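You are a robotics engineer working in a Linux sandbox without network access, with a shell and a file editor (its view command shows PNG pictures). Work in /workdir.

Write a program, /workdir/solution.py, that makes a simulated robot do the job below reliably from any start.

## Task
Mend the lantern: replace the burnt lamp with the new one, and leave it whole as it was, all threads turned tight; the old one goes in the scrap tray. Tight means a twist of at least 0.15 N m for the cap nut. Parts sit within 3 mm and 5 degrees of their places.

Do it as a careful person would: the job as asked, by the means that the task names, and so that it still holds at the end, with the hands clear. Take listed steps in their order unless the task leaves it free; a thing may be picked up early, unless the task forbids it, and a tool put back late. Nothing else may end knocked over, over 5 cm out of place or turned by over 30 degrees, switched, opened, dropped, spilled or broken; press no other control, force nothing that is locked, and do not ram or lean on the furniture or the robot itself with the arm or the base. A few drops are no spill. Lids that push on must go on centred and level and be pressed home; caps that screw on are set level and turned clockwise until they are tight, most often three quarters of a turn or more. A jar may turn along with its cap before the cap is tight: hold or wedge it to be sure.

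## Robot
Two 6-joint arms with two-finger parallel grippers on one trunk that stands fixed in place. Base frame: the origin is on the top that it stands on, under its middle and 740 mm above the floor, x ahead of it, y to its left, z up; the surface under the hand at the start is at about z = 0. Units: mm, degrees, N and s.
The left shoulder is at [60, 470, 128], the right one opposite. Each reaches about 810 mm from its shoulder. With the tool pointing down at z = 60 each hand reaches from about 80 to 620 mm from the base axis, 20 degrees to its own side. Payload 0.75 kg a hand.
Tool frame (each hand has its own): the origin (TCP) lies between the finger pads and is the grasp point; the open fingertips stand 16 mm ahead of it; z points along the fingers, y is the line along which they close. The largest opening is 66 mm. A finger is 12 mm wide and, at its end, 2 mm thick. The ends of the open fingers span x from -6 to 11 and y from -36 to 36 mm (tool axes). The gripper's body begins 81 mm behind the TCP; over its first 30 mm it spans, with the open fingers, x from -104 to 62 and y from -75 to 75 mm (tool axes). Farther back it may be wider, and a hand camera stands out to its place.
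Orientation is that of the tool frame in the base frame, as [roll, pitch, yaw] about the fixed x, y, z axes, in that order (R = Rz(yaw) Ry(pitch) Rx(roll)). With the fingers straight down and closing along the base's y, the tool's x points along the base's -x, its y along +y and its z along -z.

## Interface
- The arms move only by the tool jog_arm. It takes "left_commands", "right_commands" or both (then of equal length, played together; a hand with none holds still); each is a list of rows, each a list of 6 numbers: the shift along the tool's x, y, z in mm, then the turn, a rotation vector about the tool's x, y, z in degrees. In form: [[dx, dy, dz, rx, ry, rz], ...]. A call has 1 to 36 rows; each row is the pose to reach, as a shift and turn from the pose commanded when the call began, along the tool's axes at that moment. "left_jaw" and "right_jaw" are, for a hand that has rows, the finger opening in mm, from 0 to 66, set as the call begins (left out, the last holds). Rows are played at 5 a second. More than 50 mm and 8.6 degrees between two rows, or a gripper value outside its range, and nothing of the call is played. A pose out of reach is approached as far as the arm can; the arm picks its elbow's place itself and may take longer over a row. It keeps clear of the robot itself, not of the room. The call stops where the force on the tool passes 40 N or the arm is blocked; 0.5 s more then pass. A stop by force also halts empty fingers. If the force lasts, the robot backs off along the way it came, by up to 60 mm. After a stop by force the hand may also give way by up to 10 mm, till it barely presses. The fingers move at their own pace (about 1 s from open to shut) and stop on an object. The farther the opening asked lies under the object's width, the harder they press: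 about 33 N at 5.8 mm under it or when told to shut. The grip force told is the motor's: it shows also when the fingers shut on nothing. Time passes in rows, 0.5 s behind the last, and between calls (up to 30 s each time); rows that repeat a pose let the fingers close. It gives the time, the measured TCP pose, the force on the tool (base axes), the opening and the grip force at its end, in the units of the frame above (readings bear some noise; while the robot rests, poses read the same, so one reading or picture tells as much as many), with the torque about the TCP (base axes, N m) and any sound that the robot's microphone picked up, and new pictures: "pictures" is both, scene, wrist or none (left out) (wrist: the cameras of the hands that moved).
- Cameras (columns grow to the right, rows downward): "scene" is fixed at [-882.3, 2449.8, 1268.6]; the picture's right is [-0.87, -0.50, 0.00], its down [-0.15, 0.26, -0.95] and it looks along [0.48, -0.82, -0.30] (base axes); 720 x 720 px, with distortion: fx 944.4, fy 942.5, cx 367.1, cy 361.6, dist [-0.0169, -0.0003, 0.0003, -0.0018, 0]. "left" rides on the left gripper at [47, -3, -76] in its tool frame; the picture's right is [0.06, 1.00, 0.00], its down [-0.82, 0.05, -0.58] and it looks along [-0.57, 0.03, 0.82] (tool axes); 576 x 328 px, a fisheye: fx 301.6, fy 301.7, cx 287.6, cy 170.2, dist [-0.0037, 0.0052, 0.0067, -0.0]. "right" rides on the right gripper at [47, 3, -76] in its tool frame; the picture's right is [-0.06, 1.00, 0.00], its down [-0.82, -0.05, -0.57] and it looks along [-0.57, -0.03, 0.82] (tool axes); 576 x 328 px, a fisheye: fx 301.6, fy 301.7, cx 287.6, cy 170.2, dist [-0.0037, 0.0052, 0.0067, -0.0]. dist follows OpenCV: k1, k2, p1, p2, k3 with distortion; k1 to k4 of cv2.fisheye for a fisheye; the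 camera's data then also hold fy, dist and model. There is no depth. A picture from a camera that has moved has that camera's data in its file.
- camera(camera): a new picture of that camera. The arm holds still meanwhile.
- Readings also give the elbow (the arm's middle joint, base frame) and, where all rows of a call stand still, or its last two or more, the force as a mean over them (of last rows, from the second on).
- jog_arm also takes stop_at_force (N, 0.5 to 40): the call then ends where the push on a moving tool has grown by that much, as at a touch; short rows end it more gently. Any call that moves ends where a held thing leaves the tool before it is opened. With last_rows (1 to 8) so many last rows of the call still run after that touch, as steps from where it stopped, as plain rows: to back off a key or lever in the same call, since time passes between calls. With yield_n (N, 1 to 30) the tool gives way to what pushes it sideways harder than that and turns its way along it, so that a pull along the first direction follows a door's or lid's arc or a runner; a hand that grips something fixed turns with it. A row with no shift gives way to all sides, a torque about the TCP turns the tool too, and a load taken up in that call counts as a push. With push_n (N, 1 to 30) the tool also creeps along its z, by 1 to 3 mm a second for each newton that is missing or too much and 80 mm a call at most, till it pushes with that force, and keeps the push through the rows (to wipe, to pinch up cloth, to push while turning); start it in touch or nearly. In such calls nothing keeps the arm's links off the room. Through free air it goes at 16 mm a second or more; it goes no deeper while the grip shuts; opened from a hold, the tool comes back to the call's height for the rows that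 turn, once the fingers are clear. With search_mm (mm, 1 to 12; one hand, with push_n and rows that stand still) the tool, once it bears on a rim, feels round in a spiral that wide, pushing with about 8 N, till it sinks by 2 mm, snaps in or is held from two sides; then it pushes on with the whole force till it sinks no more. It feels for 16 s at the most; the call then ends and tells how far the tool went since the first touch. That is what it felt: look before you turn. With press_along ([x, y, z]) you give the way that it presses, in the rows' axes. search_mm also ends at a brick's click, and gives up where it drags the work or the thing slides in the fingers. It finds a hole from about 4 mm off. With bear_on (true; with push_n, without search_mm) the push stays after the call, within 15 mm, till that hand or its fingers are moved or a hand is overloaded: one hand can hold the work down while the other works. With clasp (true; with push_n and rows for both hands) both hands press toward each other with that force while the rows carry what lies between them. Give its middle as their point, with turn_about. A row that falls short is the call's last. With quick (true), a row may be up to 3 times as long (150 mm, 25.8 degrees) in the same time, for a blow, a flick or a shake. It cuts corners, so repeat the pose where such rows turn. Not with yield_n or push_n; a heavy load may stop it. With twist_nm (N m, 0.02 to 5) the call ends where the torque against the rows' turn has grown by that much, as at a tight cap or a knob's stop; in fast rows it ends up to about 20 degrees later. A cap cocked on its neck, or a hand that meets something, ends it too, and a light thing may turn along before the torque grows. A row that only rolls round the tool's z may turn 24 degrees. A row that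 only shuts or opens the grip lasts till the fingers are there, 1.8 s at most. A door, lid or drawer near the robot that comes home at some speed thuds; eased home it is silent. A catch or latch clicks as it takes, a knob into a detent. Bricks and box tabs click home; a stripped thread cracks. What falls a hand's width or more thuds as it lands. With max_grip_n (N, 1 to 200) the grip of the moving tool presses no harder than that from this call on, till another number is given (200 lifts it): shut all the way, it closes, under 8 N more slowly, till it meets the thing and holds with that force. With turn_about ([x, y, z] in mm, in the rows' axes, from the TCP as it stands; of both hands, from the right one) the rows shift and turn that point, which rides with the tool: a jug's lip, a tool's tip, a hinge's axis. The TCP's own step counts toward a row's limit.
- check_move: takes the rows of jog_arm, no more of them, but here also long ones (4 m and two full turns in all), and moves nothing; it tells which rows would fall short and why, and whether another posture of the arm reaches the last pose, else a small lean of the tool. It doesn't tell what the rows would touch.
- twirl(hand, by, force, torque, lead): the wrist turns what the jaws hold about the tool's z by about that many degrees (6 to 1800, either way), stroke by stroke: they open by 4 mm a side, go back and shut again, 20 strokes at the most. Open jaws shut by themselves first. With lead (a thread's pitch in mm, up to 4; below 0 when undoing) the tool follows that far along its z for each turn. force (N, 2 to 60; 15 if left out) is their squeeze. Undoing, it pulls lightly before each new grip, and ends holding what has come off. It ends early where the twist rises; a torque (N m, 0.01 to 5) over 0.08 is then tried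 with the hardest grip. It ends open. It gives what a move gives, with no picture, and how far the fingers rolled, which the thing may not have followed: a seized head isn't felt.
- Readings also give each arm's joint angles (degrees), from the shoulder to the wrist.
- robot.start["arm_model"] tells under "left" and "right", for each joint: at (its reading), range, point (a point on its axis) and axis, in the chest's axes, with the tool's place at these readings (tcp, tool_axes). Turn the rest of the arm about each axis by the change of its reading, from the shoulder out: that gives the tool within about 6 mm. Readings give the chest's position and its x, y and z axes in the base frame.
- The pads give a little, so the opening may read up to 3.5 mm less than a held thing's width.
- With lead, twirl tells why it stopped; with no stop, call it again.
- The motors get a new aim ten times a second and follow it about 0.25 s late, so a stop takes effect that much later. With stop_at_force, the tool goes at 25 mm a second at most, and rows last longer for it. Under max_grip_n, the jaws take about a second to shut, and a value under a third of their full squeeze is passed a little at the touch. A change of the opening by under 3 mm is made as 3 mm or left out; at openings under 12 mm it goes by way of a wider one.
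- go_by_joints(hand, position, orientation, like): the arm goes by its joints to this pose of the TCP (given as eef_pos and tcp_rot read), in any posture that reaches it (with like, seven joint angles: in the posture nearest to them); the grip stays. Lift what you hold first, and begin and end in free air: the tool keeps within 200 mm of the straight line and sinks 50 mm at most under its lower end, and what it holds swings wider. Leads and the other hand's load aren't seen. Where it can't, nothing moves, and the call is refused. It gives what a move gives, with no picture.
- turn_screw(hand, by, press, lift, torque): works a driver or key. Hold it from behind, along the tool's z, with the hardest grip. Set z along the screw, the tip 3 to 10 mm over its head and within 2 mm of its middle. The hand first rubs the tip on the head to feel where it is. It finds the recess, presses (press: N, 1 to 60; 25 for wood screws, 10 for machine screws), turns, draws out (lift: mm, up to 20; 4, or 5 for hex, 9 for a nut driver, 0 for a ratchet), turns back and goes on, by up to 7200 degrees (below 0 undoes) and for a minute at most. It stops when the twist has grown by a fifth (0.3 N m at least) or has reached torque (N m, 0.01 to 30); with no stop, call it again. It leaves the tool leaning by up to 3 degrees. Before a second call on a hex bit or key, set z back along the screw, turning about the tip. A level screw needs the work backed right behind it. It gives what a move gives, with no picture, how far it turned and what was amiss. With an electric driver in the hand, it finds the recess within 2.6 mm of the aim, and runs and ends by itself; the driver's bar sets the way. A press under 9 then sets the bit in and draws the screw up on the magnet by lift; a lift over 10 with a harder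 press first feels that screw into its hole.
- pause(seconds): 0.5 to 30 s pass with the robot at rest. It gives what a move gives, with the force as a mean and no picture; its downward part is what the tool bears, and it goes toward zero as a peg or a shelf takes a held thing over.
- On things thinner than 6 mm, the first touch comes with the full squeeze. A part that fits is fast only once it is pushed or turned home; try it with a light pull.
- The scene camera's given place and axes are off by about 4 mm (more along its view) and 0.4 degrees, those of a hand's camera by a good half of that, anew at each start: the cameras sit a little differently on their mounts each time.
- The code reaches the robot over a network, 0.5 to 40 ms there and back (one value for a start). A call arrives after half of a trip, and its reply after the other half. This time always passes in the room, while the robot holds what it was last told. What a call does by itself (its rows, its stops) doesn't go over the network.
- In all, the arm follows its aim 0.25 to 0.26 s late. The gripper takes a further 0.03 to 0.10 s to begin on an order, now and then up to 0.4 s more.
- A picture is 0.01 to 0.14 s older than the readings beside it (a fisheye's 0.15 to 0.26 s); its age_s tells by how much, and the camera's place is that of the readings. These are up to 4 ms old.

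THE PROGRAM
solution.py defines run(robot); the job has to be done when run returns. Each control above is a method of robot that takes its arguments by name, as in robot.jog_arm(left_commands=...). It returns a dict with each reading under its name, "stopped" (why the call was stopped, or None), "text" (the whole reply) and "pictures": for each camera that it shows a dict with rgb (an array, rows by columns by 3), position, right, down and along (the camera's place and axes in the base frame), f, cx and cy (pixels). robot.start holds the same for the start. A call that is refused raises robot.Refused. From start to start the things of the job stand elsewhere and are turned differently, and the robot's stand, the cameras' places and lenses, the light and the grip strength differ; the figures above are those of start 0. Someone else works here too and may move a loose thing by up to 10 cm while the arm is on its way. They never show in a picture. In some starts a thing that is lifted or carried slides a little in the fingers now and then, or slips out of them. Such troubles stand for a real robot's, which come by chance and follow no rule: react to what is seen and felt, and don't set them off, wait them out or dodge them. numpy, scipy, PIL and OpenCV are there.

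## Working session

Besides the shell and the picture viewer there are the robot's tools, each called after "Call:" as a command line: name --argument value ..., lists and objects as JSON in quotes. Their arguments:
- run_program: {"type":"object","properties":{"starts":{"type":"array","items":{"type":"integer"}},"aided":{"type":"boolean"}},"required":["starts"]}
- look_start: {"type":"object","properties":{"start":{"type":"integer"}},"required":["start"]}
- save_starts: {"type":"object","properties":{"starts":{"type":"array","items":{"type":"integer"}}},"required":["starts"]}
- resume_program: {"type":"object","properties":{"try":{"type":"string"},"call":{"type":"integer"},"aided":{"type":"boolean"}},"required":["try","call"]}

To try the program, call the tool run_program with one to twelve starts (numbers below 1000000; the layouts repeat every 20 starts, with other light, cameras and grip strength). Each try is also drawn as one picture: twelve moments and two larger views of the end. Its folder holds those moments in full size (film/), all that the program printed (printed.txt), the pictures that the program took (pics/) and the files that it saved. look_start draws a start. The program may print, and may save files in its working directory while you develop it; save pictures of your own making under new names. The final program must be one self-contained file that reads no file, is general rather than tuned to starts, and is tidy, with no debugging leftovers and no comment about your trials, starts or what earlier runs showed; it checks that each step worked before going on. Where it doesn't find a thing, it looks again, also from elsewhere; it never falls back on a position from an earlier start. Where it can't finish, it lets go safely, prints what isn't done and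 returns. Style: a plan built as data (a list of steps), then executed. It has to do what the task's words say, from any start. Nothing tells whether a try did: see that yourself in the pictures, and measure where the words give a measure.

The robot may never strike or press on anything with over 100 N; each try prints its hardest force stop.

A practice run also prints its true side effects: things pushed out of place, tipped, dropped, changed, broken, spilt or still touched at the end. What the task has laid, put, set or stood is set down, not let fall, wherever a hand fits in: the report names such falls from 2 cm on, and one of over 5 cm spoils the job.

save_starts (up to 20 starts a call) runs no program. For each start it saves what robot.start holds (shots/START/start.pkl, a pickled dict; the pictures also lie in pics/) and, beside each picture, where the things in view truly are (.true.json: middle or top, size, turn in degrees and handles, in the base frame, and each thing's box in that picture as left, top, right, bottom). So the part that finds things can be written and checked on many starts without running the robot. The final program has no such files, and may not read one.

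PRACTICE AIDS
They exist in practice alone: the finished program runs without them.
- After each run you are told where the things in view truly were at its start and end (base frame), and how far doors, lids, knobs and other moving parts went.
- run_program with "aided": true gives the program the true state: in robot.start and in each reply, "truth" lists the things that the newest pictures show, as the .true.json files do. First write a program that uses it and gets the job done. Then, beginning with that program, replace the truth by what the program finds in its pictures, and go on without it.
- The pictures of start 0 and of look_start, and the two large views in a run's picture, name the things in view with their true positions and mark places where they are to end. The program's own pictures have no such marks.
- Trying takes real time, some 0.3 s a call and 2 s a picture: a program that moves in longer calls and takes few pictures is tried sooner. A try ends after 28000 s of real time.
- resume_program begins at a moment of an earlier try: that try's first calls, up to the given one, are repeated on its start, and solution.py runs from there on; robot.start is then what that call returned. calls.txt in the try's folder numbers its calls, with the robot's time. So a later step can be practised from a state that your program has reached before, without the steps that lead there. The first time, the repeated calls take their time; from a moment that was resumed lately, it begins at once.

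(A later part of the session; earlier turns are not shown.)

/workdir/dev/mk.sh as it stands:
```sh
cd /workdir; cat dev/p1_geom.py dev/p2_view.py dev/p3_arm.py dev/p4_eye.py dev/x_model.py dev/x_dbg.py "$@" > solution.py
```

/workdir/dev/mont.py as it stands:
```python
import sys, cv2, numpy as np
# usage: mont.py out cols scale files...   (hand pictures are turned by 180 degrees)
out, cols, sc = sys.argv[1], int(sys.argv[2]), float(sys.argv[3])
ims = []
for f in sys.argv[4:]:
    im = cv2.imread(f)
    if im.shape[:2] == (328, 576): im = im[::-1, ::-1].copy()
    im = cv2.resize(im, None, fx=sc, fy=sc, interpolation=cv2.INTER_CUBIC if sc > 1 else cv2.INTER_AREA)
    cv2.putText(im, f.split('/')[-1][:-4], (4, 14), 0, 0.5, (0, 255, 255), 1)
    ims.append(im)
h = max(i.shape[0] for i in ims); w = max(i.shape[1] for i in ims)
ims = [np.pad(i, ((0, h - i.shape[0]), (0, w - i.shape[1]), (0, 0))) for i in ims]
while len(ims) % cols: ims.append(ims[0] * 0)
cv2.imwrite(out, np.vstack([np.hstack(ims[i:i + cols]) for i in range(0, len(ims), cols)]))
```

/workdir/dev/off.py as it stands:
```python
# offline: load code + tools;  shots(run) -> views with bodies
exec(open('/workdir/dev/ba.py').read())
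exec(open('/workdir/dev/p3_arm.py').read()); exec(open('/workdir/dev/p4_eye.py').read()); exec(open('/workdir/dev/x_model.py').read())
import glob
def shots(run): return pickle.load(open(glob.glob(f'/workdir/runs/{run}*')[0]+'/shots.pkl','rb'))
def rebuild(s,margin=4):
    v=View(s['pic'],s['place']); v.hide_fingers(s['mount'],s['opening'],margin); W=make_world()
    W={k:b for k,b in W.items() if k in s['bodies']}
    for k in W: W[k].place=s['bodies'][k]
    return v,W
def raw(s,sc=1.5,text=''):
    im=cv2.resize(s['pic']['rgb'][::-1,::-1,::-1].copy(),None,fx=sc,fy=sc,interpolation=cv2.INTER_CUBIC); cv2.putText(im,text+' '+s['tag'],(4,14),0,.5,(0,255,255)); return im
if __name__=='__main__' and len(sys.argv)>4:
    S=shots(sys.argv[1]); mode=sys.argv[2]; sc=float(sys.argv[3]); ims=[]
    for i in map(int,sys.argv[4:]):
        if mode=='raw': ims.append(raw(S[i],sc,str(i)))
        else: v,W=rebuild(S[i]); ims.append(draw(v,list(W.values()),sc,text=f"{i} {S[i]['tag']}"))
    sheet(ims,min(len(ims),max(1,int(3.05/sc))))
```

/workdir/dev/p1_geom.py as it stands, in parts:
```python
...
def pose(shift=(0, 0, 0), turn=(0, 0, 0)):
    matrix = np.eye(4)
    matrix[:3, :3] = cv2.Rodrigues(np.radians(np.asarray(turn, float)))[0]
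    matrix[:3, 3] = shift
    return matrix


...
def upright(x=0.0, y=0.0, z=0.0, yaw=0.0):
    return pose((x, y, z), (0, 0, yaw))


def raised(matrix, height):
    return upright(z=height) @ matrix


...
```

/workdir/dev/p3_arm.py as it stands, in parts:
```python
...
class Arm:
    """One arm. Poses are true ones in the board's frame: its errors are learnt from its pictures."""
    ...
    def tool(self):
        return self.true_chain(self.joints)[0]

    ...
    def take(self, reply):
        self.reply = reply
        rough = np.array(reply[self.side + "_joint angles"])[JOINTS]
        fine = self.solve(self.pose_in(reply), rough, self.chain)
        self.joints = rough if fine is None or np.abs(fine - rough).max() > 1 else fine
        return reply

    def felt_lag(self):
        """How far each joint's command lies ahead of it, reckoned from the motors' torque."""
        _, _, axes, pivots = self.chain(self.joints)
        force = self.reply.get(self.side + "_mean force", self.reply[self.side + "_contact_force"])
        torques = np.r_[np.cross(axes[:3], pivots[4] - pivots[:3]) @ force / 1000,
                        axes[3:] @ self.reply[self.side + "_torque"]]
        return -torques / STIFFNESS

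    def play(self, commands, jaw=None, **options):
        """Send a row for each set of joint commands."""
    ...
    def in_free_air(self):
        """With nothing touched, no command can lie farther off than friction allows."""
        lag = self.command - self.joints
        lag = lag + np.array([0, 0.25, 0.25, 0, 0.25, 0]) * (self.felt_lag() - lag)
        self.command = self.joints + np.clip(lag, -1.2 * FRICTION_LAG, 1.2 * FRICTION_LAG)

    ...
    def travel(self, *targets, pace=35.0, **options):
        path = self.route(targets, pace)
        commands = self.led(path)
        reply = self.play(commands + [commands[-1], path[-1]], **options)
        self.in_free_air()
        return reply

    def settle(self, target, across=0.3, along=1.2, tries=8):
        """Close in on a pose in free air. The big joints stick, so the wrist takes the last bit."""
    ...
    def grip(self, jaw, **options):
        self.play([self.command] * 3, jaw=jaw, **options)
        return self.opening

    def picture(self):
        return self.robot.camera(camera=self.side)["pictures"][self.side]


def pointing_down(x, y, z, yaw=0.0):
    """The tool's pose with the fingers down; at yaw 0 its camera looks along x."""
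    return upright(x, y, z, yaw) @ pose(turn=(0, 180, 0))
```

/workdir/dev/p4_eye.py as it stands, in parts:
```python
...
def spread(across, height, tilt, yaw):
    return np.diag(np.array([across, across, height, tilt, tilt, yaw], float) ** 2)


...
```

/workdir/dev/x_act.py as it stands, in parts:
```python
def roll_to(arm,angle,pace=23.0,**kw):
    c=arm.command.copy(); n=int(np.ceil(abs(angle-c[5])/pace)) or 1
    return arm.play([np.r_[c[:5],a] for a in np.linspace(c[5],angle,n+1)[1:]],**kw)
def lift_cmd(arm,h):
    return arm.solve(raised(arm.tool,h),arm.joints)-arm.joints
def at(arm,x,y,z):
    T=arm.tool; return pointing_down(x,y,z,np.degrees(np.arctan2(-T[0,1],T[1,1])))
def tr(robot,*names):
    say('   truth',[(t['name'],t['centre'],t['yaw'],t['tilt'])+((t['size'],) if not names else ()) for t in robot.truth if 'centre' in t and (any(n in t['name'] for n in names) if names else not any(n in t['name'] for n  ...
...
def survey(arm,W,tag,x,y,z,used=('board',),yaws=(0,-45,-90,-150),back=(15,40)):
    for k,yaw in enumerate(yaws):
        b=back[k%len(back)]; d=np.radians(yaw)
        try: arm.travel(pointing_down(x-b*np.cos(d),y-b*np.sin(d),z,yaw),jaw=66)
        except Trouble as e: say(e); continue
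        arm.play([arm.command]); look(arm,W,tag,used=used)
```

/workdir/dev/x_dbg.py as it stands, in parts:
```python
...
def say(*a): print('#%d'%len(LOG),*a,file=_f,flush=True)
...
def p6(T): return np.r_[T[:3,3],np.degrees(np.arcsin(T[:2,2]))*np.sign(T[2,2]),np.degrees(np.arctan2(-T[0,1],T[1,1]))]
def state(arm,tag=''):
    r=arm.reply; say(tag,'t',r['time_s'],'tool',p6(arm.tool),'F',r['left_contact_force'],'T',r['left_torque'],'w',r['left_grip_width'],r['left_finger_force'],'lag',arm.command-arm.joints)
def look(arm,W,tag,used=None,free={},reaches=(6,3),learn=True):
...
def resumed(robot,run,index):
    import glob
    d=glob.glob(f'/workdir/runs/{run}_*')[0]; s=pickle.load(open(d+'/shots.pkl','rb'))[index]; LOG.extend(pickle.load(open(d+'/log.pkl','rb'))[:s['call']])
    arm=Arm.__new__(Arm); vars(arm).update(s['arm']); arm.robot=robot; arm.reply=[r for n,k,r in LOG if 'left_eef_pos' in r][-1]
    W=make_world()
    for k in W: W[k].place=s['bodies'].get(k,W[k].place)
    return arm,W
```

```bash
cd /workdir && tr -s ' ' < runs/009_start4/dbg.txt | sed "s/{'board.*}//" | cut -c1-420; tail -2 runs/009_start4/calls.txt; python3 dev/off.py 009 raw 1.0 0 1 3 7 10 11 13 16 17 18 19 20
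```

```text
#233 ring t 389.3 tool [ -0.03 0.74 110.21 0.15 -0.48 -90.06] F [-3.2, 4.3, -0.2] T [-0.13, -0.15, 0.01] w 54.0 30.1 lag [ 0.02 -0.07 -0.01 0.08 -0.28 -0.06]
#234 look 0 ring gripped [-0.06 0.02 -0.06 -0.03 -0.04 0. ] 
#235 ring up t 390.9 tool [ -0.01 1.14 115.63 0.24 -0.48 -90.04] F [2.0, -3.4, -1.9] T [-0.03, 0.1, 0.03] w 54.0 29.8 lag [ 0.06 -0.5 -0.23 0.06 0.1 0.08]
#236 ring up t 392.7 tool [ -0.04 -0.28 125.23 0.43 -0.58 -89.88] F [5.3, -8.0, 0.1] T [0.19, 0.05, 0.01] w 54.0 30.2 lag [-0. -0.79 0.2 -0.05 -0.15 -0.11]
#237 ring up t 394.4 tool [ -0.28 -0.3 134.63 0.32 -0.39 -90.14] F [4.9, -7.2, 0.9] T [0.16, 0.04, -0.01] w 54.0 29.9 lag [-0.03 -0.61 -0.05 -0.06 0.16 0.13]
#238 ring up t 396.2 tool [ 0.69 0.27 146.26 0.2 -0.59 -89.88] F [1.7, -2.1, -1.9] T [0.02, -0.04, 0.02] w 54.0 29.7 lag [ 0.03 -0.6 0.02 0.15 -0.1 -0.12]
#239 ring up t 397.8 tool [ -0.35 1.48 155.05 0.5 -0.7 -90.13] F [-1.2, 1.0, -3.1] T [-0.15, -0.15, 0.0] w 54.0 30.3 lag [ 0.09 -0.47 -0.35 -0.04 -0. 0.18]
#240 ring up t 399.7 tool [ 1.7 -0.18 169.18 0.18 -0.59 -89.56] F [5.2, -6.5, 1.6] T [0.11, 0.04, -0.01] w 54.0 30.3 lag [ 0.1 -0.73 0.06 0.16 0.11 -0.18]
#241 look 1 ring up [-0.09 0.04 -0.08 -0.06 -0.05 0.01] 
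#241 truth [('lens tube', [290.0, 110.0, 76.0], -90.0, 0, [44.0, 44.0, 71.0]), ('louvre ring', [290.0, 110.0, 65.0], -90.0, 0, [130.0, 130.0, 39.0]), ('louvre ring', [292.0, 109.0, 152.0], -89.0, 0, [130.0, 130.0, 39.0]), ('burnt lamp', [290.0, 110.0, 65.0], -90.0, 0, [23.0, 23.0, 63.0]), ('lantern base', [290.0, 110.0, 70.0], -90.0, 0, [120.0, 120.0, 112.0])]
#243 ring down t 405.7 tool [106.75 189.41 49.91 0.41 0.14 -91.16] F [-0.6, 0.2, 2.9] T [0.01, 0.19, -0.02] w 53.8 29.0 lag [-0.13 0.56 -0.04 -0.22 -0.24 0.18]
#248 look 2 ring parked [-0.01 0.15 0.06 -0.03 -0. -0.03] 
#251 look 3 ring parked [ 0.01 0.01 0.01 -0. 0.02 0.03] 
#254 look 4 ring parked [ 0.27 -0.04 0.01 0.02 0.07 -0.01] 
#257 look 5 ring parked [ 0.09 -0.05 0.31 0.01 -0.07 -0.05] 
#257 truth [('lens tube', [290.0, 110.0, 76.0], -90.0, 0, [44.0, 44.0, 71.0]), ('louvre ring', [290.0, 110.0, 65.0], -90.0, 0, [130.0, 130.0, 39.0]), ('louvre ring', [399.0, 298.0, 33.0], -85.0, 0, [130.0, 130.0, 39.0]), ('burnt lamp', [290.0, 110.0, 65.0], -90.0, 0, [23.0, 23.0, 63.0]), ('lantern base', [290.0, 110.0, 70.0], -90.0, 0, [120.0, 120.0, 112.0])]
#261 look 6 no ring [-0.02 -0.07 -0.03 0.04 0.02 -0.02] 
#264 look 7 no ring [-0.02 -0.17 -0.07 0.07 -0.03 0.01] 
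#267 look 8 no ring [-0.05 0.03 -0.11 -0.02 -0.04 -0.05] 
#270 look 9 no ring [ 0.1 -0.14 -0.26 -0. 0.02 0.05] 
#270 truth [('lens tube', [290.0, 110.0, 76.0], -90.0, 0, [44.0, 44.0, 71.0]), ('louvre ring', [290.0, 110.0, 65.0], -90.0, 0, [130.0, 130.0, 39.0]), ('louvre ring', [399.0, 298.0, 33.0], -85.0, 0, [130.0, 130.0, 39.0]), ('burnt lamp', [290.0, 110.0, 65.0], -90.0, 0, [23.0, 23.0, 63.0]), ('lantern base', [290.0, 110.0, 70.0], -90.0, 0, [120.0, 120.0, 112.0])]
#283 tube t 469.2 tool [ 0.29 0.1 107.11 -0.03 -0.27 -90.19] F [0.6, -1.5, 0.4] T [0.04, -0.06, 0.01] w 43.3 10.5 lag [-0.03 -0.16 0.15 0.15 -0.14 0.01]
#284 look 10 tube gripped [ 0. -0.01 -0.04 0. -0.01 -0. ] 
#285 tube up t 470.9 tool [ 0.16 -0.3 116.43 0.05 -0.37 -89.94] F [0.6, -0.4, -1.9] T [-0.05, 0.01, 0.03] w 43.3 11.2 lag [-0.08 -0.39 0.11 0.16 -0.14 -0.18]
#286 tube up t 472.4 tool [ -0.17 -0.41 125.43 0.04 -0.28 -90.1 ] F [1.1, -3.5, -0.5] T [-0.03, -0.1, -0.01] w 43.3 11.2 lag [-0.1 -0.37 0.01 0.12 0.1 -0.04]
#287 tube up t 474.3 tool [ -0.23 -0.13 145.55 0.12 -0.29 -90.09] F [1.4, -3.7, -0.6] T [0.13, 0.01, 0.01] w 43.3 11.1 lag [-0.06 -0.36 -0.04 0.06 -0.01 0.02]
#288 tube up t 476.3 tool [ 0.38 -0.07 165.58 -0. -0.49 -89.98] F [4.4, -7.2, 0.1] T [0.12, 0.04, 0.0] w 43.3 10.9 lag [-0.08 -0.55 0.12 0.22 -0.13 -0.14]
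#289 tube up t 479.2 tool [ 0.71 -1.54 203.78 0.09 -0.29 -89.98] F [5.0, -8.5, 3.6] T [0.2, 0.06, -0.01] w 43.3 11.2 lag [-0.07 -0.57 0.13 0.09 0.14 -0.1 ]
#290 look 11 tube up [-0.08 -0.02 -0.03 0.06 -0.03 -0.02] 
#290 truth [('lens tube', [291.0, 108.0, 172.0], -90.0, 0, [44.0, 44.0, 71.0]), ('louvre ring', [290.0, 110.0, 65.0], -90.0, 0, [130.0, 130.0, 39.0]), ('louvre ring', [399.0, 298.0, 33.0], -85.0, 0, [130.0, 130.0, 39.0]), ('burnt lamp', [290.0, 110.0, 65.0], -90.0, 0, [23.0, 23.0, 63.0]), ('lantern base', [290.0, 110.0, 70.0], -90.0, 0, [120.0, 120.0, 112.0])]
#292 tube down t 485.2 tool [-10.5 238.82 78.68 0.32 0.17 -89.85] F [-1.3, 3.7, 8.2] T [0.01, 0.11, -0.04] w 43.3 11.4 lag [-0.05 0.31 0.42 -0.22 -0.24 -0.02]
#297 look 12 tube parked [ 0.01 0.05 -0.12 -0.02 0. 0.01] 
#300 look 13 tube parked [ 0.02 -0.03 -0.16 0.02 0.04 -0. ] 
#303 look 14 tube parked [-0.02 -0.02 -0.15 -0.01 -0.03 -0. ] 
#306 look 15 tube parked [-0.13 0.14 -0.05 -0.08 -0.05 0. ] 
#306 truth [('lens tube', [280.0, 349.0, 50.0], -89.0, 0, [44.0, 44.0, 71.0]), ('louvre ring', [290.0, 110.0, 65.0], -90.0, 0, [130.0, 130.0, 39.0]), ('louvre ring', [399.0, 298.0, 33.0], -85.0, 0, [130.0, 130.0, 39.0]), ('burnt lamp', [290.0, 110.0, 65.0], -90.0, 0, [23.0, 23.0, 63.0]), ('lantern base', [290.0, 110.0, 70.0], -90.0, 0, [120.0, 120.0, 112.0])]
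#310 look 16 no tube [-0.05 -0.1 -0.05 0.03 0. -0.02] 
#313 look 17 no tube [ 0.01 -0.12 0.01 0.04 -0.03 0.03] 
#316 look 18 no tube [-0.04 0.04 -0.09 -0.02 -0.03 -0.05] 
#319 look 19 no tube [ 0.09 -0.15 -0.22 0.01 0.01 0.05] 
#319 truth [('louvre ring', [290.0, 110.0, 65.0], -90.0, 0, [130.0, 130.0, 39.0]), ('louvre ring', [399.0, 298.0, 33.0], -85.0, 0, [130.0, 130.0, 39.0]), ('burnt lamp', [290.0, 110.0, 65.0], -90.0, 0, [23.0, 23.0, 63.0]), ('lantern base', [290.0, 110.0, 70.0], -90.0, 0, [120.0, 120.0, 112.0])]
#322 look 20 over lamp [ 0. -0.01 -0.02 0.01 0. -0.01] 
321 533.6 s jog_arm
322 533.6 s camera
```

View /workdir/tmp/a.png

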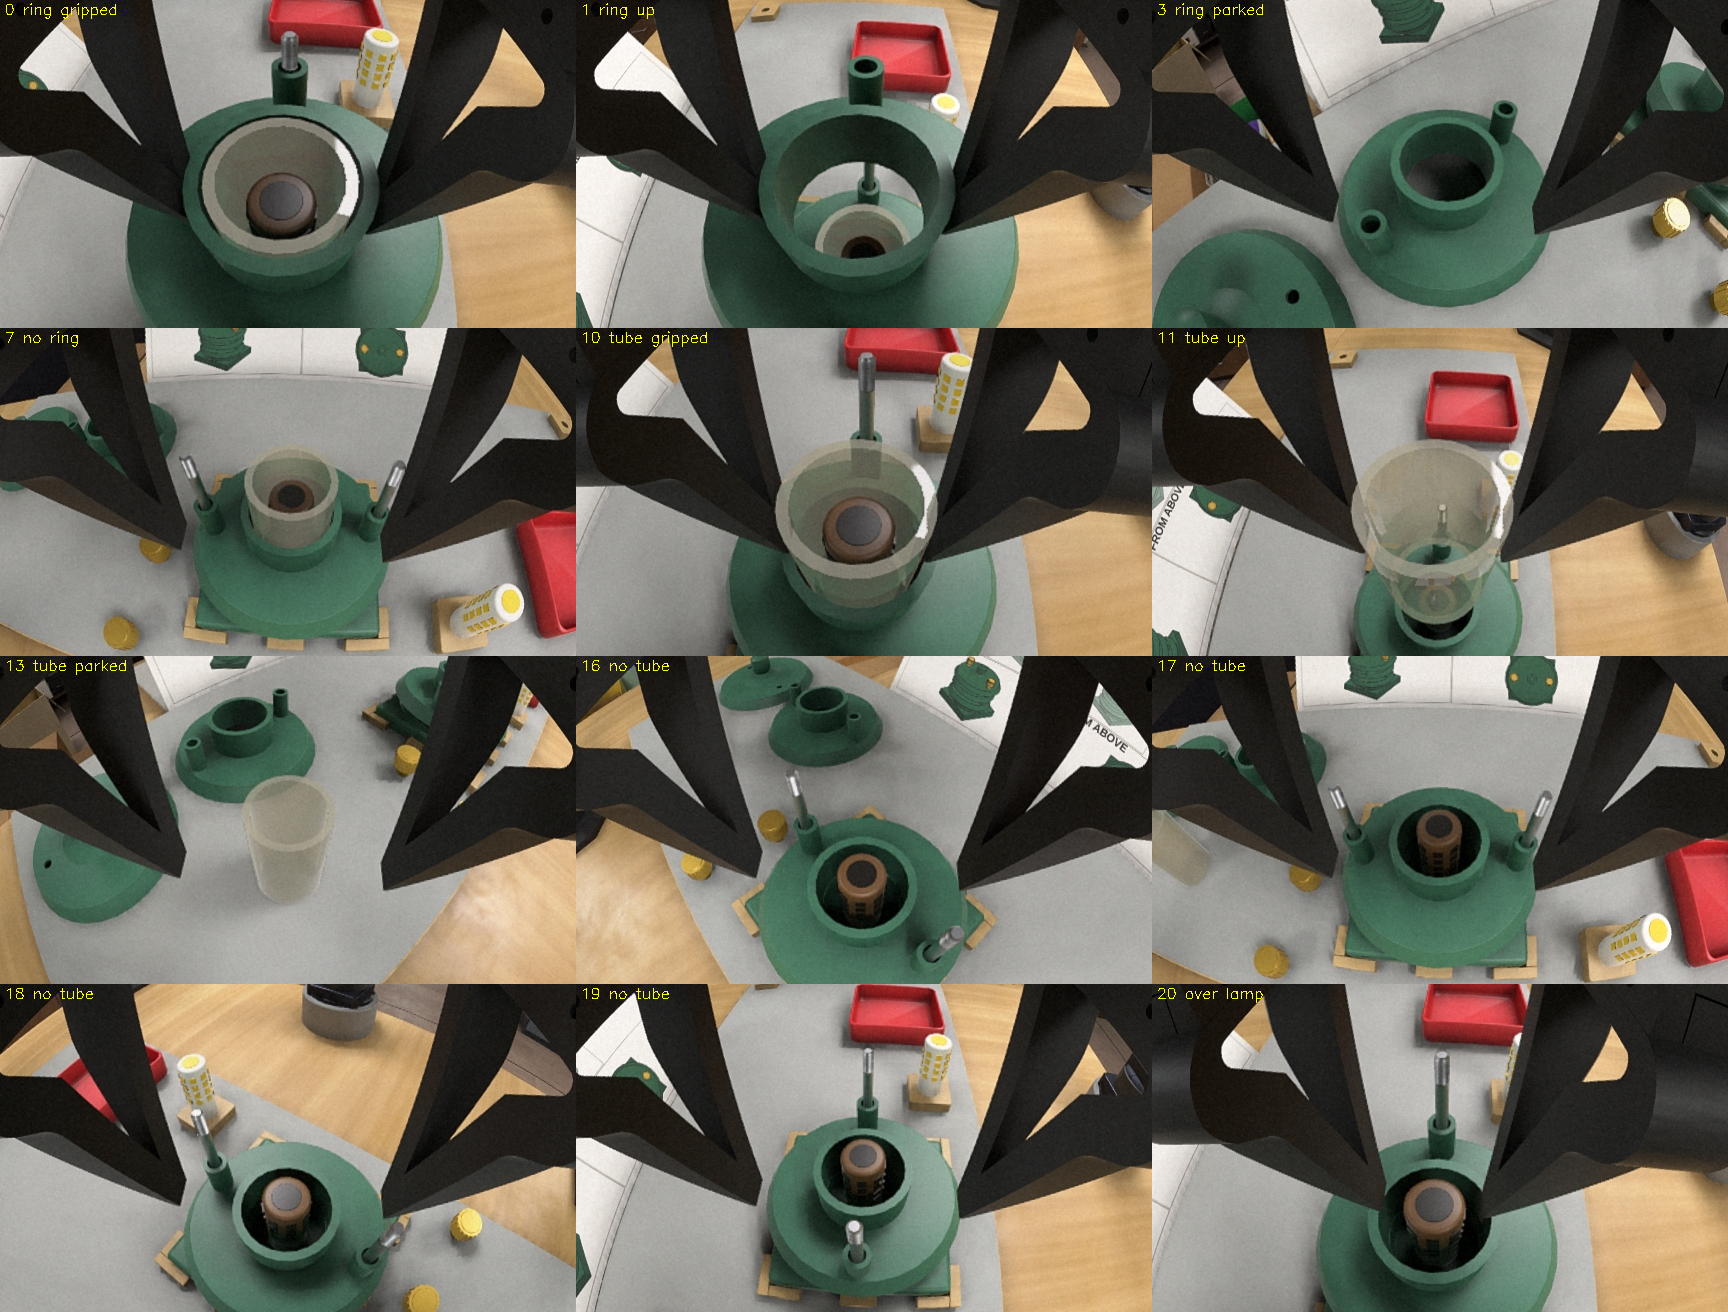

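```bash
cd /workdir
cat > dev/e8.py <<'E'
def experiment(robot):
    arm,W=resumed(robot,'009',20)
    T=pointing_down(0,0,101,-90); arm.travel(T,pace=8); roll_to(arm,-160); state(arm,'rolled')
    z=101
    for i in range(8):
        arm.settle(at(arm,0,0,z),across=0.8); arm.grip(0,max_grip_n=20); z0=arm.tool[2,3]; state(arm,'gripped')
        if i==0:
            for k in range(4): roll_to(arm,arm.command[5]+3); state(arm,'break')
        roll_to(arm,160); z1=arm.tool[2,3]
        c=arm.command.copy(); up=c+lift_cmd(arm,10); arm.play([up,up]); z2=arm.tool[2,3]; say('stroke',i,np.array([z0,z1,z2]),arm.opening,arm.reply['left_contact_force'],p6(arm.tool))
        look(arm,W,'lamp',used=['board']); tr(robot,'burnt')
        if z2-z1>3.5 and arm.reply['left_contact_force'][2]>-7.5: break
        arm.play([c]); arm.grip(31); arm.in_free_air(); roll_to(arm,-160); z=101+[t for t in robot.truth if t['name']=='burnt lamp'][0]['centre'][2]-65
    arm.travel(raised(arm.tool,20),pace=8); arm.travel(at(arm,0,0,215),pace=15); arm.travel(pointing_down(0,0,215,-90)); look(arm,W,'lamp up',used=['board']); tr(robot,'burnt')
    P=upright(-15,-245,78,-60)@pose(turn=(0,-40,0))@pointing_down(0,0,0)
    arm.travel(raised(P,130),raised(P,30)); look(arm,W,'over tray',used=['board']); tr(robot,'burnt')
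    for h in (10,5,0,-4,-8):
        arm.travel(raised(P,h),pace=5); state(arm,'tray')
    look(arm,W,'in tray',used=['board']); tr(robot,'burnt')
    arm.grip(40); arm.travel(raised(P,40)); look(arm,W,'in tray',used=['board']); tr(robot,'burnt'); arm.travel(raised(P,130))
    survey(arm,W,'socket',0,0,150,yaws=(-90,-150,-45,0,45),back=(-40,-20))
    arm.travel(pointing_down(-55,-125,150,-90),jaw=34); T=pointing_down(-55,-125,85,-90); arm.travel(raised(T,25)); arm.play([arm.command]); look(arm,W,'over new',used=['board','lamp'],free={'lamp':spread(1,.3,1,.01)}); tr(robot,'new')
    arm.travel(T,pace=8); arm.settle(T,across=.5); arm.grip(0); state(arm,'new'); look(arm,W,'new gripped',used=['board']); tr(robot,'new')
    arm.travel(raised(T,20),pace=6); state(arm); arm.travel(raised(T,60),pointing_down(-45,-50,215,-90),pointing_down(0,0,215,-90));  look(arm,W,'new up',used=['board']); tr(robot,'new'); state(arm)
E
sh dev/mk.sh dev/x_act.py dev/e8.py
```

```text
(no output)
```

Call:
resume_program --try "009_start4" --call 322 --aided true

```text
start 4: the program ran to its end; ended at 700 s after 110 calls; force stops 0; side effects: ln bulb is still touched; picture: runs/010_start4/film.png
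truly, at the start (base frame, mm): louvre ring middle [290.0, 110.0, 65.0], turned -90.0 degrees; louvre ring middle [290.0, 110.0, 93.0], turned -90.0 degrees; lantern hood middle [290.0, 110.0, 126.0], turned -90.0 degrees; new lamp middle [235.0, -15.0, 51.0], turned -90.0 degrees; cap nut middle [290.0, 158.0, 126.0], turned -90.0 degrees; cap nut middle [290.0, 62.0, 126.0], turned -90.0 degrees; scrap tray top [265.0, -150.0, 18.0], turned -90.0 degrees; lantern base middle [290.0, 110.0, 70.0], turned -90.0 degrees; lantern repair board middle [350.0, 110.0, 13.0], turned -90.0 degrees; scrap tray middle [265.0, -150.0, 28.0], turned -90.0 degrees; lantern leaflet middle [620.0, 110.0, 133.0], turned -90.0 degrees
truly, at the end (base frame, mm): lens tube middle [280.0, 349.0, 50.0], turned -90.0 degrees; louvre ring middle [291.0, 109.0, 65.0], turned -90.0 degrees; louvre ring middle [397.0, 299.0, 33.0], turned -90.0 degrees; lantern hood middle [399.0, 448.0, 39.0], turned -90.0 degrees; new lamp middle [292.0, 109.0, 179.0], turned -90.0 degrees; cap nut middle [214.0, 222.0, 25.0], turned 113.0 degrees; cap nut middle [283.0, 210.0, 25.0], turned 158.0 degrees; burnt lamp middle [291.0, 109.0, 65.0], turned 56.0 degrees; scrap tray top [265.0, -150.0, 18.0], turned -90.0 degrees; lantern base middle [291.0, 109.0, 70.0], turned -90.0 degrees; lantern repair board middle [350.0, 110.0, 13.0], turned -90.0 degrees; scrap tray middle [265.0, -150.0, 28.0], turned -90.0 degrees; lantern leaflet middle [620.0, 110.0, 133.0], turned -90.0 degrees
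```

```bash
cd /workdir && tr -s ' ' < runs/010_start4/dbg.txt | sed "s/{'board.*}//" | grep -v " look " | cut -c1-200
```

```text
#324 rolled t 538.3 tool [ -0.41 -1.01 98.22 0.21 -0.43 142.7 ] F [3.1, -5.7, 0.4] T [0.16, 0.08, 0.0] w 31.9 0.0 lag [-0.19 -0.55 0.28 0.06 0. -0.19]
#333 gripped t 550.7 tool [ -1.09 0.49 99.23 0.07 -0.45 142.59] F [-0.9, 1.4, 0.6] T [0.04, -0.05, -0.02] w 21.7 17.5 lag [-0.12 -0.18 -0.13 0.09 -0.13 -0.05]
#334 break t 551.4 tool [ -1.19 0.49 99.23 0.05 -0.39 144.89] F [0.5, 0.6, 0.4] T [0.15, 0.05, -0.07] w 21.7 17.2 lag [-0.13 -0.14 -0.19 0.08 -0.06 0.64]
#335 break t 552.1 tool [ -1.19 0.49 99.23 0.1 -0.39 147.69] F [0.8, 0.1, -0.2] T [0.19, 0.05, -0.05] w 21.7 17.7 lag [-0.11 -0.15 -0.17 0.03 -0.09 0.88]
#336 break t 552.9 tool [ -1.19 0.29 99.14 0.02 -0.4 150.89] F [2.1, -3.0, 0.6] T [0.22, 0.09, -0.11] w 21.7 17.2 lag [-0.16 -0.17 -0.16 0.12 -0.05 0.61]
#337 break t 553.6 tool [ -1.19 0.29 99.13 0.08 -0.38 153.79] F [1.9, -2.2, -0.5] T [0.13, 0.01, -0.08] w 21.7 17.5 lag [-0.13 -0.18 -0.15 0.06 -0.08 0.75]
#339 stroke 0 [ 99.23 100.45 101.85] 21.9 [-1.6, 1.2, -13.4] [ -0.73 2.1 101.85 0.33 -1.05 102.32]
#340 truth [('burnt lamp', [290.0, 111.0, 66.0], -55.0, 1)]
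#348 gripped t 570.3 tool [ -0.67 0.18 102.05 0.08 -0.58 142.91] F [-3.7, 4.1, 0.2] T [-0.1, -0.13, 0.0] w 21.7 17.8 lag [-0.07 -0.01 -0.06 0.03 -0.11 0.1 ]
#350 stroke 1 [102.05 101.77 102.16] 21.7 [1.8, -3.3, -9.9] [ -0.45 1.08 102.16 0.07 -0.8 102.01]
#351 truth [('burnt lamp', [290.0, 110.0, 65.0], -28.0, 0)]
#355 gripped t 582.4 tool [ -0.38 0.18 102.05 0.09 -0.59 142.81] F [-3.0, 3.9, 0.0] T [-0.1, -0.17, 0.02] w 21.7 17.0 lag [-0.04 -0.03 -0.05 0.04 -0.09 -0.37]
#357 stroke 2 [102.05 101.58 103.68] 21.7 [1.2, 0.6, -11.2] [ -0.92 1.99 103.68 0.16 -1.18 102.73]
#358 truth [('burnt lamp', [289.0, 111.0, 67.0], -4.0, 1)]
#362 gripped t 594.9 tool [ -0.19 0.28 102.16 0.09 -0.59 142.51] F [2.3, -3.0, 2.8] T [0.29, 0.1, -0.03] w 21.7 17.5 lag [-0.01 0.02 -0.08 0.04 -0.02 -0.04]
#364 stroke 3 [102.16 101.58 102.69] 21.7 [-0.5, 3.2, -12.8] [ -1.14 2.09 102.69 0.18 -1.29 102.22]
#365 truth [('burnt lamp', [290.0, 110.0, 66.0], 21.0, 1)]
#371 gripped t 609.2 tool [ -0.71 0.39 101.24 0.22 -0.43 142.61] F [1.8, -2.8, 0.1] T [0.18, 0.01, -0.04] w 21.7 17.1 lag [-0.07 -0.06 -0.06 0.05 -0.08 0.01]
#373 stroke 4 [101.24 101.66 104.86] 21.7 [-3.3, 6.3, -13.8] [ -1.02 2.81 104.86 0.62 -1.41 102.35]
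#374 truth [('burnt lamp', [289.0, 112.0, 68.0], 47.0, 2)]
#380 gripped t 623.1 tool [ 0.2 -0.35 103.28 -0.15 -0.4 143.31] F [-2.8, 3.3, 0.6] T [-0.22, -0.22, -0.01] w 21.7 17.8 lag [-0.09 -0.23 0.18 0.21 -0.17 -0.27]
#381 >> jog_arm stopped in row 8 (left hand): the held thing left the tool; the commanded pose is now the measured one
#382 stroke 5 [103.28 107.46 111.26] 0.0 [0.4, 1.1, -4.4] [-11.35 9.12 111.26 1.72 -2.94 -41.73]
#383 truth [('burnt lamp', [291.0, 109.0, 65.0], 56.0, 0)]
#387 truth [('burnt lamp', [291.0, 109.0, 65.0], 56.0, 0)]
#389 truth [('burnt lamp', [291.0, 109.0, 65.0], 56.0, 0)]
#390 tray t 641.0 tool [ -13.96 -247.12 87.48 -18.83 34.24 -60.22] F [1.0, -5.2, 1.5] T [0.2, -0.02, 0.04] w 0.0 23.1 lag [ 0.05 -0.22 0.33 0.09 0.24 0.17]
#391 tray t 642.4 tool [ -13.51 -244.94 82.49 -19.03 33.89 -59.92] F [-2.0, 3.6, -1.2] T [-0.05, 0.0, -0.01] w 0.0 23.4 lag [ 0.07 -0.06 -0.17 0.22 0.24 -0.18]
#392 tray t 643.8 tool [ -14.24 -244.21 74.34 -18.63 33.41 -59.81] F [-1.3, 1.9, -1.2] T [-0.09, 0.01, 0.0] w 0.0 23.5 lag [ 0.11 -0.3 -0.01 -0.22 -0.11 0.05]
#393 tray t 644.9 tool [ -13.62 -245.65 75.15 -18.89 33.98 -60.14] F [-1.2, 4.0, 0.7] T [-0.04, 0.07, 0.01] w 0.0 23.3 lag [0.09 0.06 0.14 0.09 0.04 0.18]
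#394 tray t 646.3 tool [ -14.76 -244.23 69.13 -18.67 33.7 -59.95] F [0.5, -1.3, -0.5] T [-0.07, -0.07, -0.09] w 0.0 23.7 lag [ 0.07 -0.04 -0.09 -0.17 0.01 0.11]
#395 truth [('burnt lamp', [291.0, 109.0, 65.0], 56.0, 0)]
#398 truth [('burnt lamp', [291.0, 109.0, 65.0], 56.0, 0)]
#418 truth [('new lamp', [235.0, -15.0, 51.0], -90.0, 0)]
#428 new t 695.0 tool [ -54.39 -123.88 84.68 0.09 -0.57 -89.96] F [-1.5, 2.1, 0.5] T [0.09, 0.06, 0.01] w 21.9 17.8 lag [ 0.02 -0.05 0.18 0.22 -0.45 -0.06]
#429 truth [('new lamp', [235.0, -15.0, 51.0], -90.0, 1)]
#430 t 697.0 tool [ -54.2 -124.62 100.88 0.08 -0.37 -89.89] F [2.2, -6.6, 0.7] T [0.1, 0.12, -0.04] w 21.9 16.5 lag [ 0.08 -0.42 0.01 0.05 0.04 -0.04]
#432 truth [('new lamp', [292.0, 109.0, 179.0], -90.0, 1)]
#432 t 699.8 tool [ 2.31 -0.02 212.92 0.12 -0.12 -89.93] F [-0.2, 1.6, -2.7] T [-0.11, -0.11, 0.02] w 21.9 17.3 lag [ 0.23 -0.37 -0. -0.03 0.11 0.18]
```

```bash
cd /workdir && python3 - <<'E'
import pickle,numpy as np
L=pickle.load(open('runs/010_start4/log.pkl','rb'))
for i in range(331,383):
    n,k,r=L[i]
    if 'left_eef_pos' in r: print(i+1,len(k['left_commands']),r['time_s'],r['left_eef_pos'],r['left_joint angles'][-1],r['left_torque'],r['left_contact_force'],r['left_grip_width'],r['left_finger_force'])
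E
python3 dev/off.py 010 raw 1.0 0 1 2 4 5 10 11 12 13 15 16 17
```

```text
332 4 549.0 [288.1, 110.8, 99.3] -160.0 [0.09, 0.1, 0.05] [-1.6, 1.1, -1.5] 31.9 0.0
333 3 550.7 [287.8, 110.3, 99.4] -159.9 [0.04, -0.05, -0.02] [-0.9, 1.4, 0.6] 21.7 17.5
334 1 551.4 [287.7, 110.3, 99.4] -157.6 [0.15, 0.05, -0.07] [0.5, 0.6, 0.4] 21.7 17.2
335 1 552.1 [287.7, 110.3, 99.4] -154.8 [0.19, 0.05, -0.05] [0.8, 0.1, -0.2] 21.7 17.7
336 1 552.9 [287.7, 110.1, 99.3] -151.6 [0.22, 0.09, -0.11] [2.1, -3.0, 0.6] 21.7 17.2
337 1 553.6 [287.7, 110.1, 99.3] -148.7 [0.13, 0.01, -0.08] [1.9, -2.2, -0.5] 21.7 17.5
338 14 556.9 [288.4, 110.4, 100.6] 158.9 [0.08, 0.08, -0.11] [0.1, 1.9, 0.5] 21.9 15.6
339 2 557.8 [288.1, 111.9, 102.0] 159.7 [-0.24, -0.21, -0.02] [-1.6, 1.2, -13.4] 21.9 17.7
341 1 558.6 [288.4, 110.4, 100.8] 159.7 [0.27, 0.15, -0.01] [1.8, -2.5, 1.8] 21.9 17.1
342 3 560.0 [289.3, 110.0, 100.7] 159.7 [0.12, 0.18, 0.01] [2.0, -3.3, 0.9] 30.8 0.2
343 14 563.3 [288.9, 109.5, 100.6] -159.5 [0.03, 0.07, 0.03] [1.3, -1.8, -0.3] 30.8 0.0
344 4 564.6 [289.1, 109.7, 100.7] -159.4 [0.04, -0.07, -0.02] [0.0, -0.5, -0.1] 30.8 0.0
345 4 566.0 [287.9, 110.7, 101.1] -159.4 [0.19, 0.04, -0.03] [-0.2, 0.6, -0.7] 30.8 0.0
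346 4 567.3 [290.0, 108.8, 103.0] -159.2 [0.12, 0.04, 0.0] [0.5, -1.1, 1.2] 30.8 0.0
347 4 568.6 [288.6, 110.4, 102.2] -159.6 [-0.05, -0.13, 0.02] [-1.7, 3.4, -1.4] 30.8 0.3
348 3 570.3 [288.2, 110.0, 102.2] -159.5 [-0.1, -0.13, 0.0] [-3.7, 4.1, 0.2] 21.7 17.8
349 14 573.6 [288.4, 110.3, 101.9] 158.5 [0.14, 0.1, -0.13] [-1.7, 3.8, 0.0] 21.9 15.6
350 2 574.6 [288.4, 110.9, 102.3] 159.6 [-0.27, -0.15, -0.05] [1.8, -3.3, -9.9] 21.7 17.8
352 1 575.4 [288.5, 110.4, 101.9] 159.6 [0.27, 0.1, -0.06] [3.4, -3.9, 6.3] 21.7 17.8
353 3 577.5 [288.4, 110.3, 102.0] 159.6 [-0.03, -0.14, 0.0] [-1.1, 1.8, -0.1] 31.7 0.0
354 14 580.9 [288.5, 110.4, 102.2] -159.2 [-0.08, 0.01, 0.06] [-1.9, 3.5, -0.8] 31.7 0.1
355 3 582.4 [288.5, 110.0, 102.2] -159.7 [-0.1, -0.17, 0.02] [-3.0, 3.9, 0.0] 21.7 17.0
356 14 585.9 [288.5, 110.2, 101.7] 160.0 [0.01, -0.07, -0.07] [-0.7, 1.6, 0.7] 21.7 16.3
357 2 586.9 [287.9, 111.8, 103.8] 160.3 [-0.15, -0.16, 0.01] [1.2, 0.6, -11.2] 21.7 17.4
359 1 587.7 [288.4, 110.4, 102.0] 160.3 [0.25, 0.18, -0.02] [1.6, -1.9, 5.9] 21.7 17.5
360 3 589.9 [288.3, 110.3, 102.1] 160.3 [-0.06, -0.13, 0.01] [-1.7, 2.1, -0.6] 30.8 0.2
361 14 593.2 [289.0, 109.8, 102.2] -159.2 [-0.19, -0.04, 0.01] [-0.1, 2.5, -0.7] 30.8 0.0
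362 3 594.9 [288.7, 110.1, 102.3] -159.9 [0.29, 0.1, -0.03] [2.3, -3.0, 2.8] 21.7 17.5
363 14 598.2 [288.2, 111.1, 101.7] 158.8 [0.24, 0.12, -0.21] [-1.3, 2.8, 0.1] 21.9 15.9
364 2 599.2 [287.7, 111.9, 102.8] 159.9 [-0.29, -0.18, -0.05] [-0.5, 3.2, -12.8] 21.7 17.9
366 1 600.0 [288.2, 111.2, 102.2] 159.9 [0.3, 0.24, 0.01] [0.7, 0.4, 4.7] 21.7 17.4
367 3 601.3 [288.4, 110.1, 102.1] 159.9 [0.13, -0.02, -0.03] [-1.6, 2.3, 0.5] 31.7 0.0
368 14 604.7 [288.2, 109.1, 101.0] -159.5 [-0.02, -0.05, -0.04] [1.5, -1.9, -0.3] 31.7 0.0
369 4 606.2 [287.6, 109.5, 99.9] -159.8 [-0.07, -0.1, 0.0] [1.3, -1.2, -1.0] 31.7 0.1
370 4 607.5 [288.3, 109.4, 101.3] -159.9 [0.17, 0.05, -0.03] [2.6, -3.6, 0.5] 31.7 0.0
371 3 609.2 [288.2, 110.2, 101.4] -160.0 [0.18, 0.01, -0.04] [1.8, -2.8, 0.1] 21.7 17.1
372 14 612.5 [288.7, 109.8, 101.8] 158.9 [0.03, 0.01, -0.13] [0.8, -0.5, 0.4] 21.9 15.1
373 2 613.5 [287.8, 112.6, 105.0] 159.8 [-0.27, -0.18, -0.01] [-3.3, 6.3, -13.8] 21.7 17.7
375 1 614.3 [288.3, 110.1, 102.4] 159.7 [0.18, 0.05, 0.01] [1.3, -2.0, -2.2] 21.7 18.0
376 3 615.6 [289.1, 110.0, 102.3] 159.7 [0.08, 0.15, 0.02] [3.5, -7.3, 1.1] 31.7 0.1
377 14 619.0 [289.3, 109.1, 102.3] -159.4 [0.0, -0.01, -0.02] [1.9, -1.5, 1.1] 31.7 0.0
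378 4 620.3 [289.1, 109.6, 102.4] -159.3 [0.1, 0.02, -0.01] [3.7, -4.8, 0.5] 31.7 0.1
379 4 621.6 [288.9, 109.6, 103.3] -159.3 [0.2, 0.06, 0.02] [1.7, -1.9, -0.1] 31.7 0.1
380 3 623.1 [289.1, 109.5, 103.4] -159.2 [-0.22, -0.22, -0.01] [-2.8, 3.3, 0.6] 21.7 17.8
381 14 625.9 [277.8, 118.2, 107.6] 16.3 [0.2, 0.07, -0.03] [-0.6, 1.8, 1.1] 0.0 24.1
382 2 626.8 [277.3, 118.8, 111.4] 16.3 [-0.14, -0.13, -0.01] [0.4, 1.1, -4.4] 0.0 23.5
```

View /workdir/tmp/a.png

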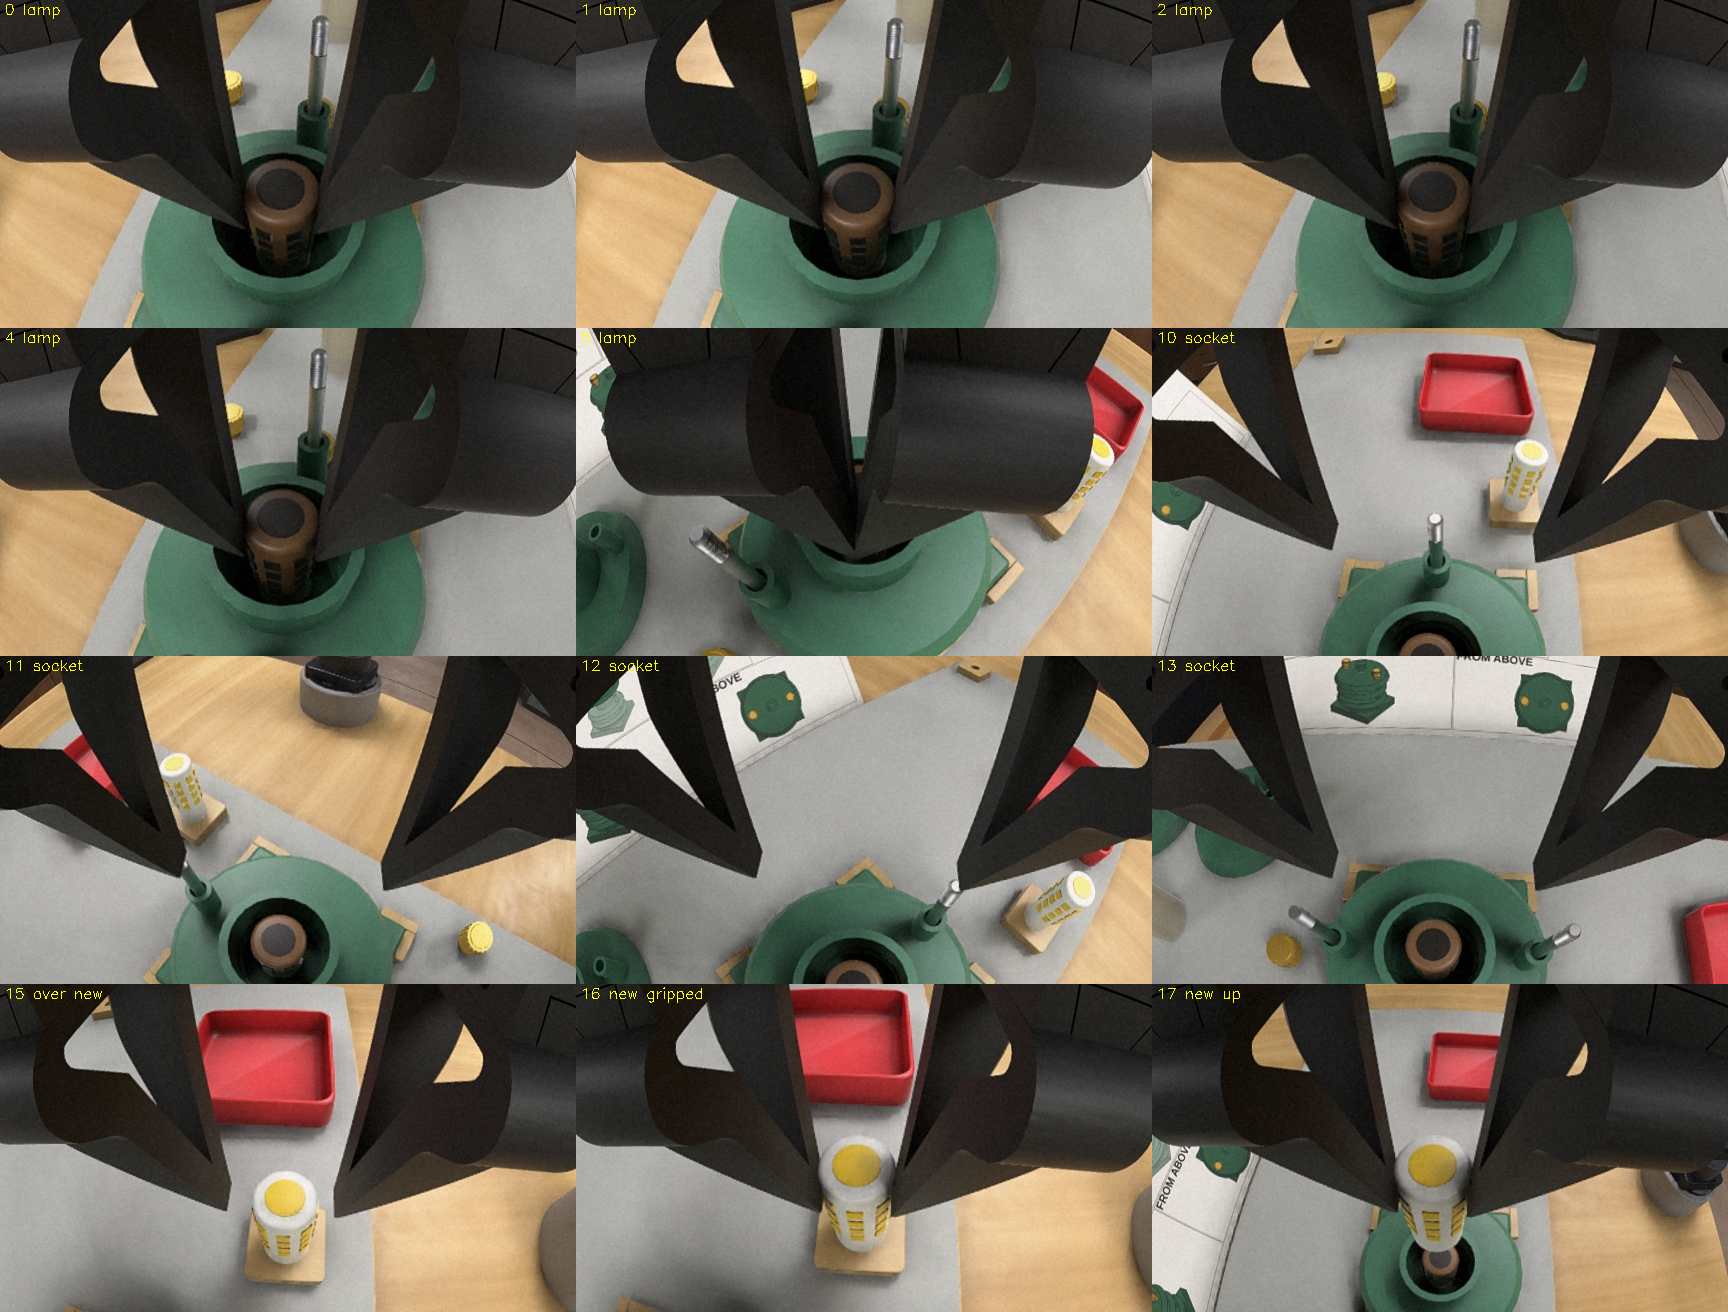

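```bash
cd /workdir
cat > dev/e9.py <<'E'
def experiment(robot):
    arm,W=resumed(robot,'010',17)
    st=pickle.load(open('/workdir/shots/4/start.pkl','rb')); robot.start=st; right=Arm(robot,'right'); right.take(arm.reply); right.command=right.joints+right.felt_lag()
    arm.travel(pointing_down(-55,-150,190,-60))
    right.travel(upright(235,-100,110,90)@pose(turn=(0,-110,0))@pointing_down(0,0,0)) if 0 else right.travel(upright(235,-130,150,90)@pose(turn=(0,-50,0))@pointing_down(0,0,0),upright(235,-85,105,90)@pose(turn=(0,-50,0))@pointing_down(0,0,0))
    right.play([right.command]); right.picture()
    roll_to(arm,arm.command[5]+90); right.picture()
    arm.travel(upright(-55,-120,210,-90)@pose(turn=(0,-40,0))@pointing_down(0,0,0)); right.picture()
    right.travel(upright(235,-130,150,90)@pose(turn=(0,-50,0))@pointing_down(0,0,0),pointing_down(250,-420,260))
    for y in (100,0):
        arm.travel(upright(190,y,170,0)@pose(turn=(0,-35,0))@pointing_down(0,0,0)); arm.picture()
E
sh dev/mk.sh dev/x_act.py dev/e9.py
```

```text
(no output)
```

Call:
resume_program --try "010_start4" --call 432 --aided true

```text
start 4: the program ran to its end; ended at 733 s after 13 calls; force stops 0; side effects: ln bulb is still touched; picture: runs/011_start4/film.png
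truly, at the start (base frame, mm): louvre ring middle [290.0, 110.0, 65.0], turned -90.0 degrees; louvre ring middle [290.0, 110.0, 93.0], turned -90.0 degrees; lantern hood middle [290.0, 110.0, 126.0], turned -90.0 degrees; new lamp middle [235.0, -15.0, 51.0], turned -90.0 degrees; cap nut middle [290.0, 158.0, 126.0], turned -90.0 degrees; cap nut middle [290.0, 62.0, 126.0], turned -90.0 degrees; scrap tray top [265.0, -150.0, 18.0], turned -90.0 degrees; lantern base middle [290.0, 110.0, 70.0], turned -90.0 degrees; lantern repair board middle [350.0, 110.0, 13.0], turned -90.0 degrees; scrap tray middle [265.0, -150.0, 28.0], turned -90.0 degrees; lantern leaflet middle [620.0, 110.0, 133.0], turned -90.0 degrees
truly, at the end (base frame, mm): lens tube middle [280.0, 349.0, 50.0], turned -90.0 degrees; louvre ring middle [291.0, 109.0, 65.0], turned -90.0 degrees; louvre ring middle [397.0, 299.0, 33.0], turned -90.0 degrees; lantern hood middle [399.0, 448.0, 39.0], turned -90.0 degrees; new lamp middle [503.0, 111.0, 144.0], turned 0.0 degrees; cap nut middle [214.0, 222.0, 25.0], turned 113.0 degrees; cap nut middle [283.0, 210.0, 25.0], turned 158.0 degrees; burnt lamp middle [291.0, 109.0, 65.0], turned 56.0 degrees; scrap tray top [265.0, -150.0, 18.0], turned -90.0 degrees; lantern leaflet middle [620.0, 110.0, 133.0], turned -90.0 degrees; lantern repair board middle [350.0, 110.0, 13.0], turned -90.0 degrees; lantern base middle [291.0, 109.0, 70.0], turned -90.0 degrees; scrap tray middle [265.0, -150.0, 28.0], turned -90.0 degrees
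```

```bash
cd /workdir && tail -5 runs/011_start4/dbg.txt; ls runs/011_start4/pics | grep png | tail -8; python3 dev/mont.py tmp/a.png 2 1.5 $(ls runs/011_start4/pics/*.png | tail -5 | head -4)
```

```text
486_left.png
490_right.png
492_right.png
494_right.png
497_left.png
500_left.png
```

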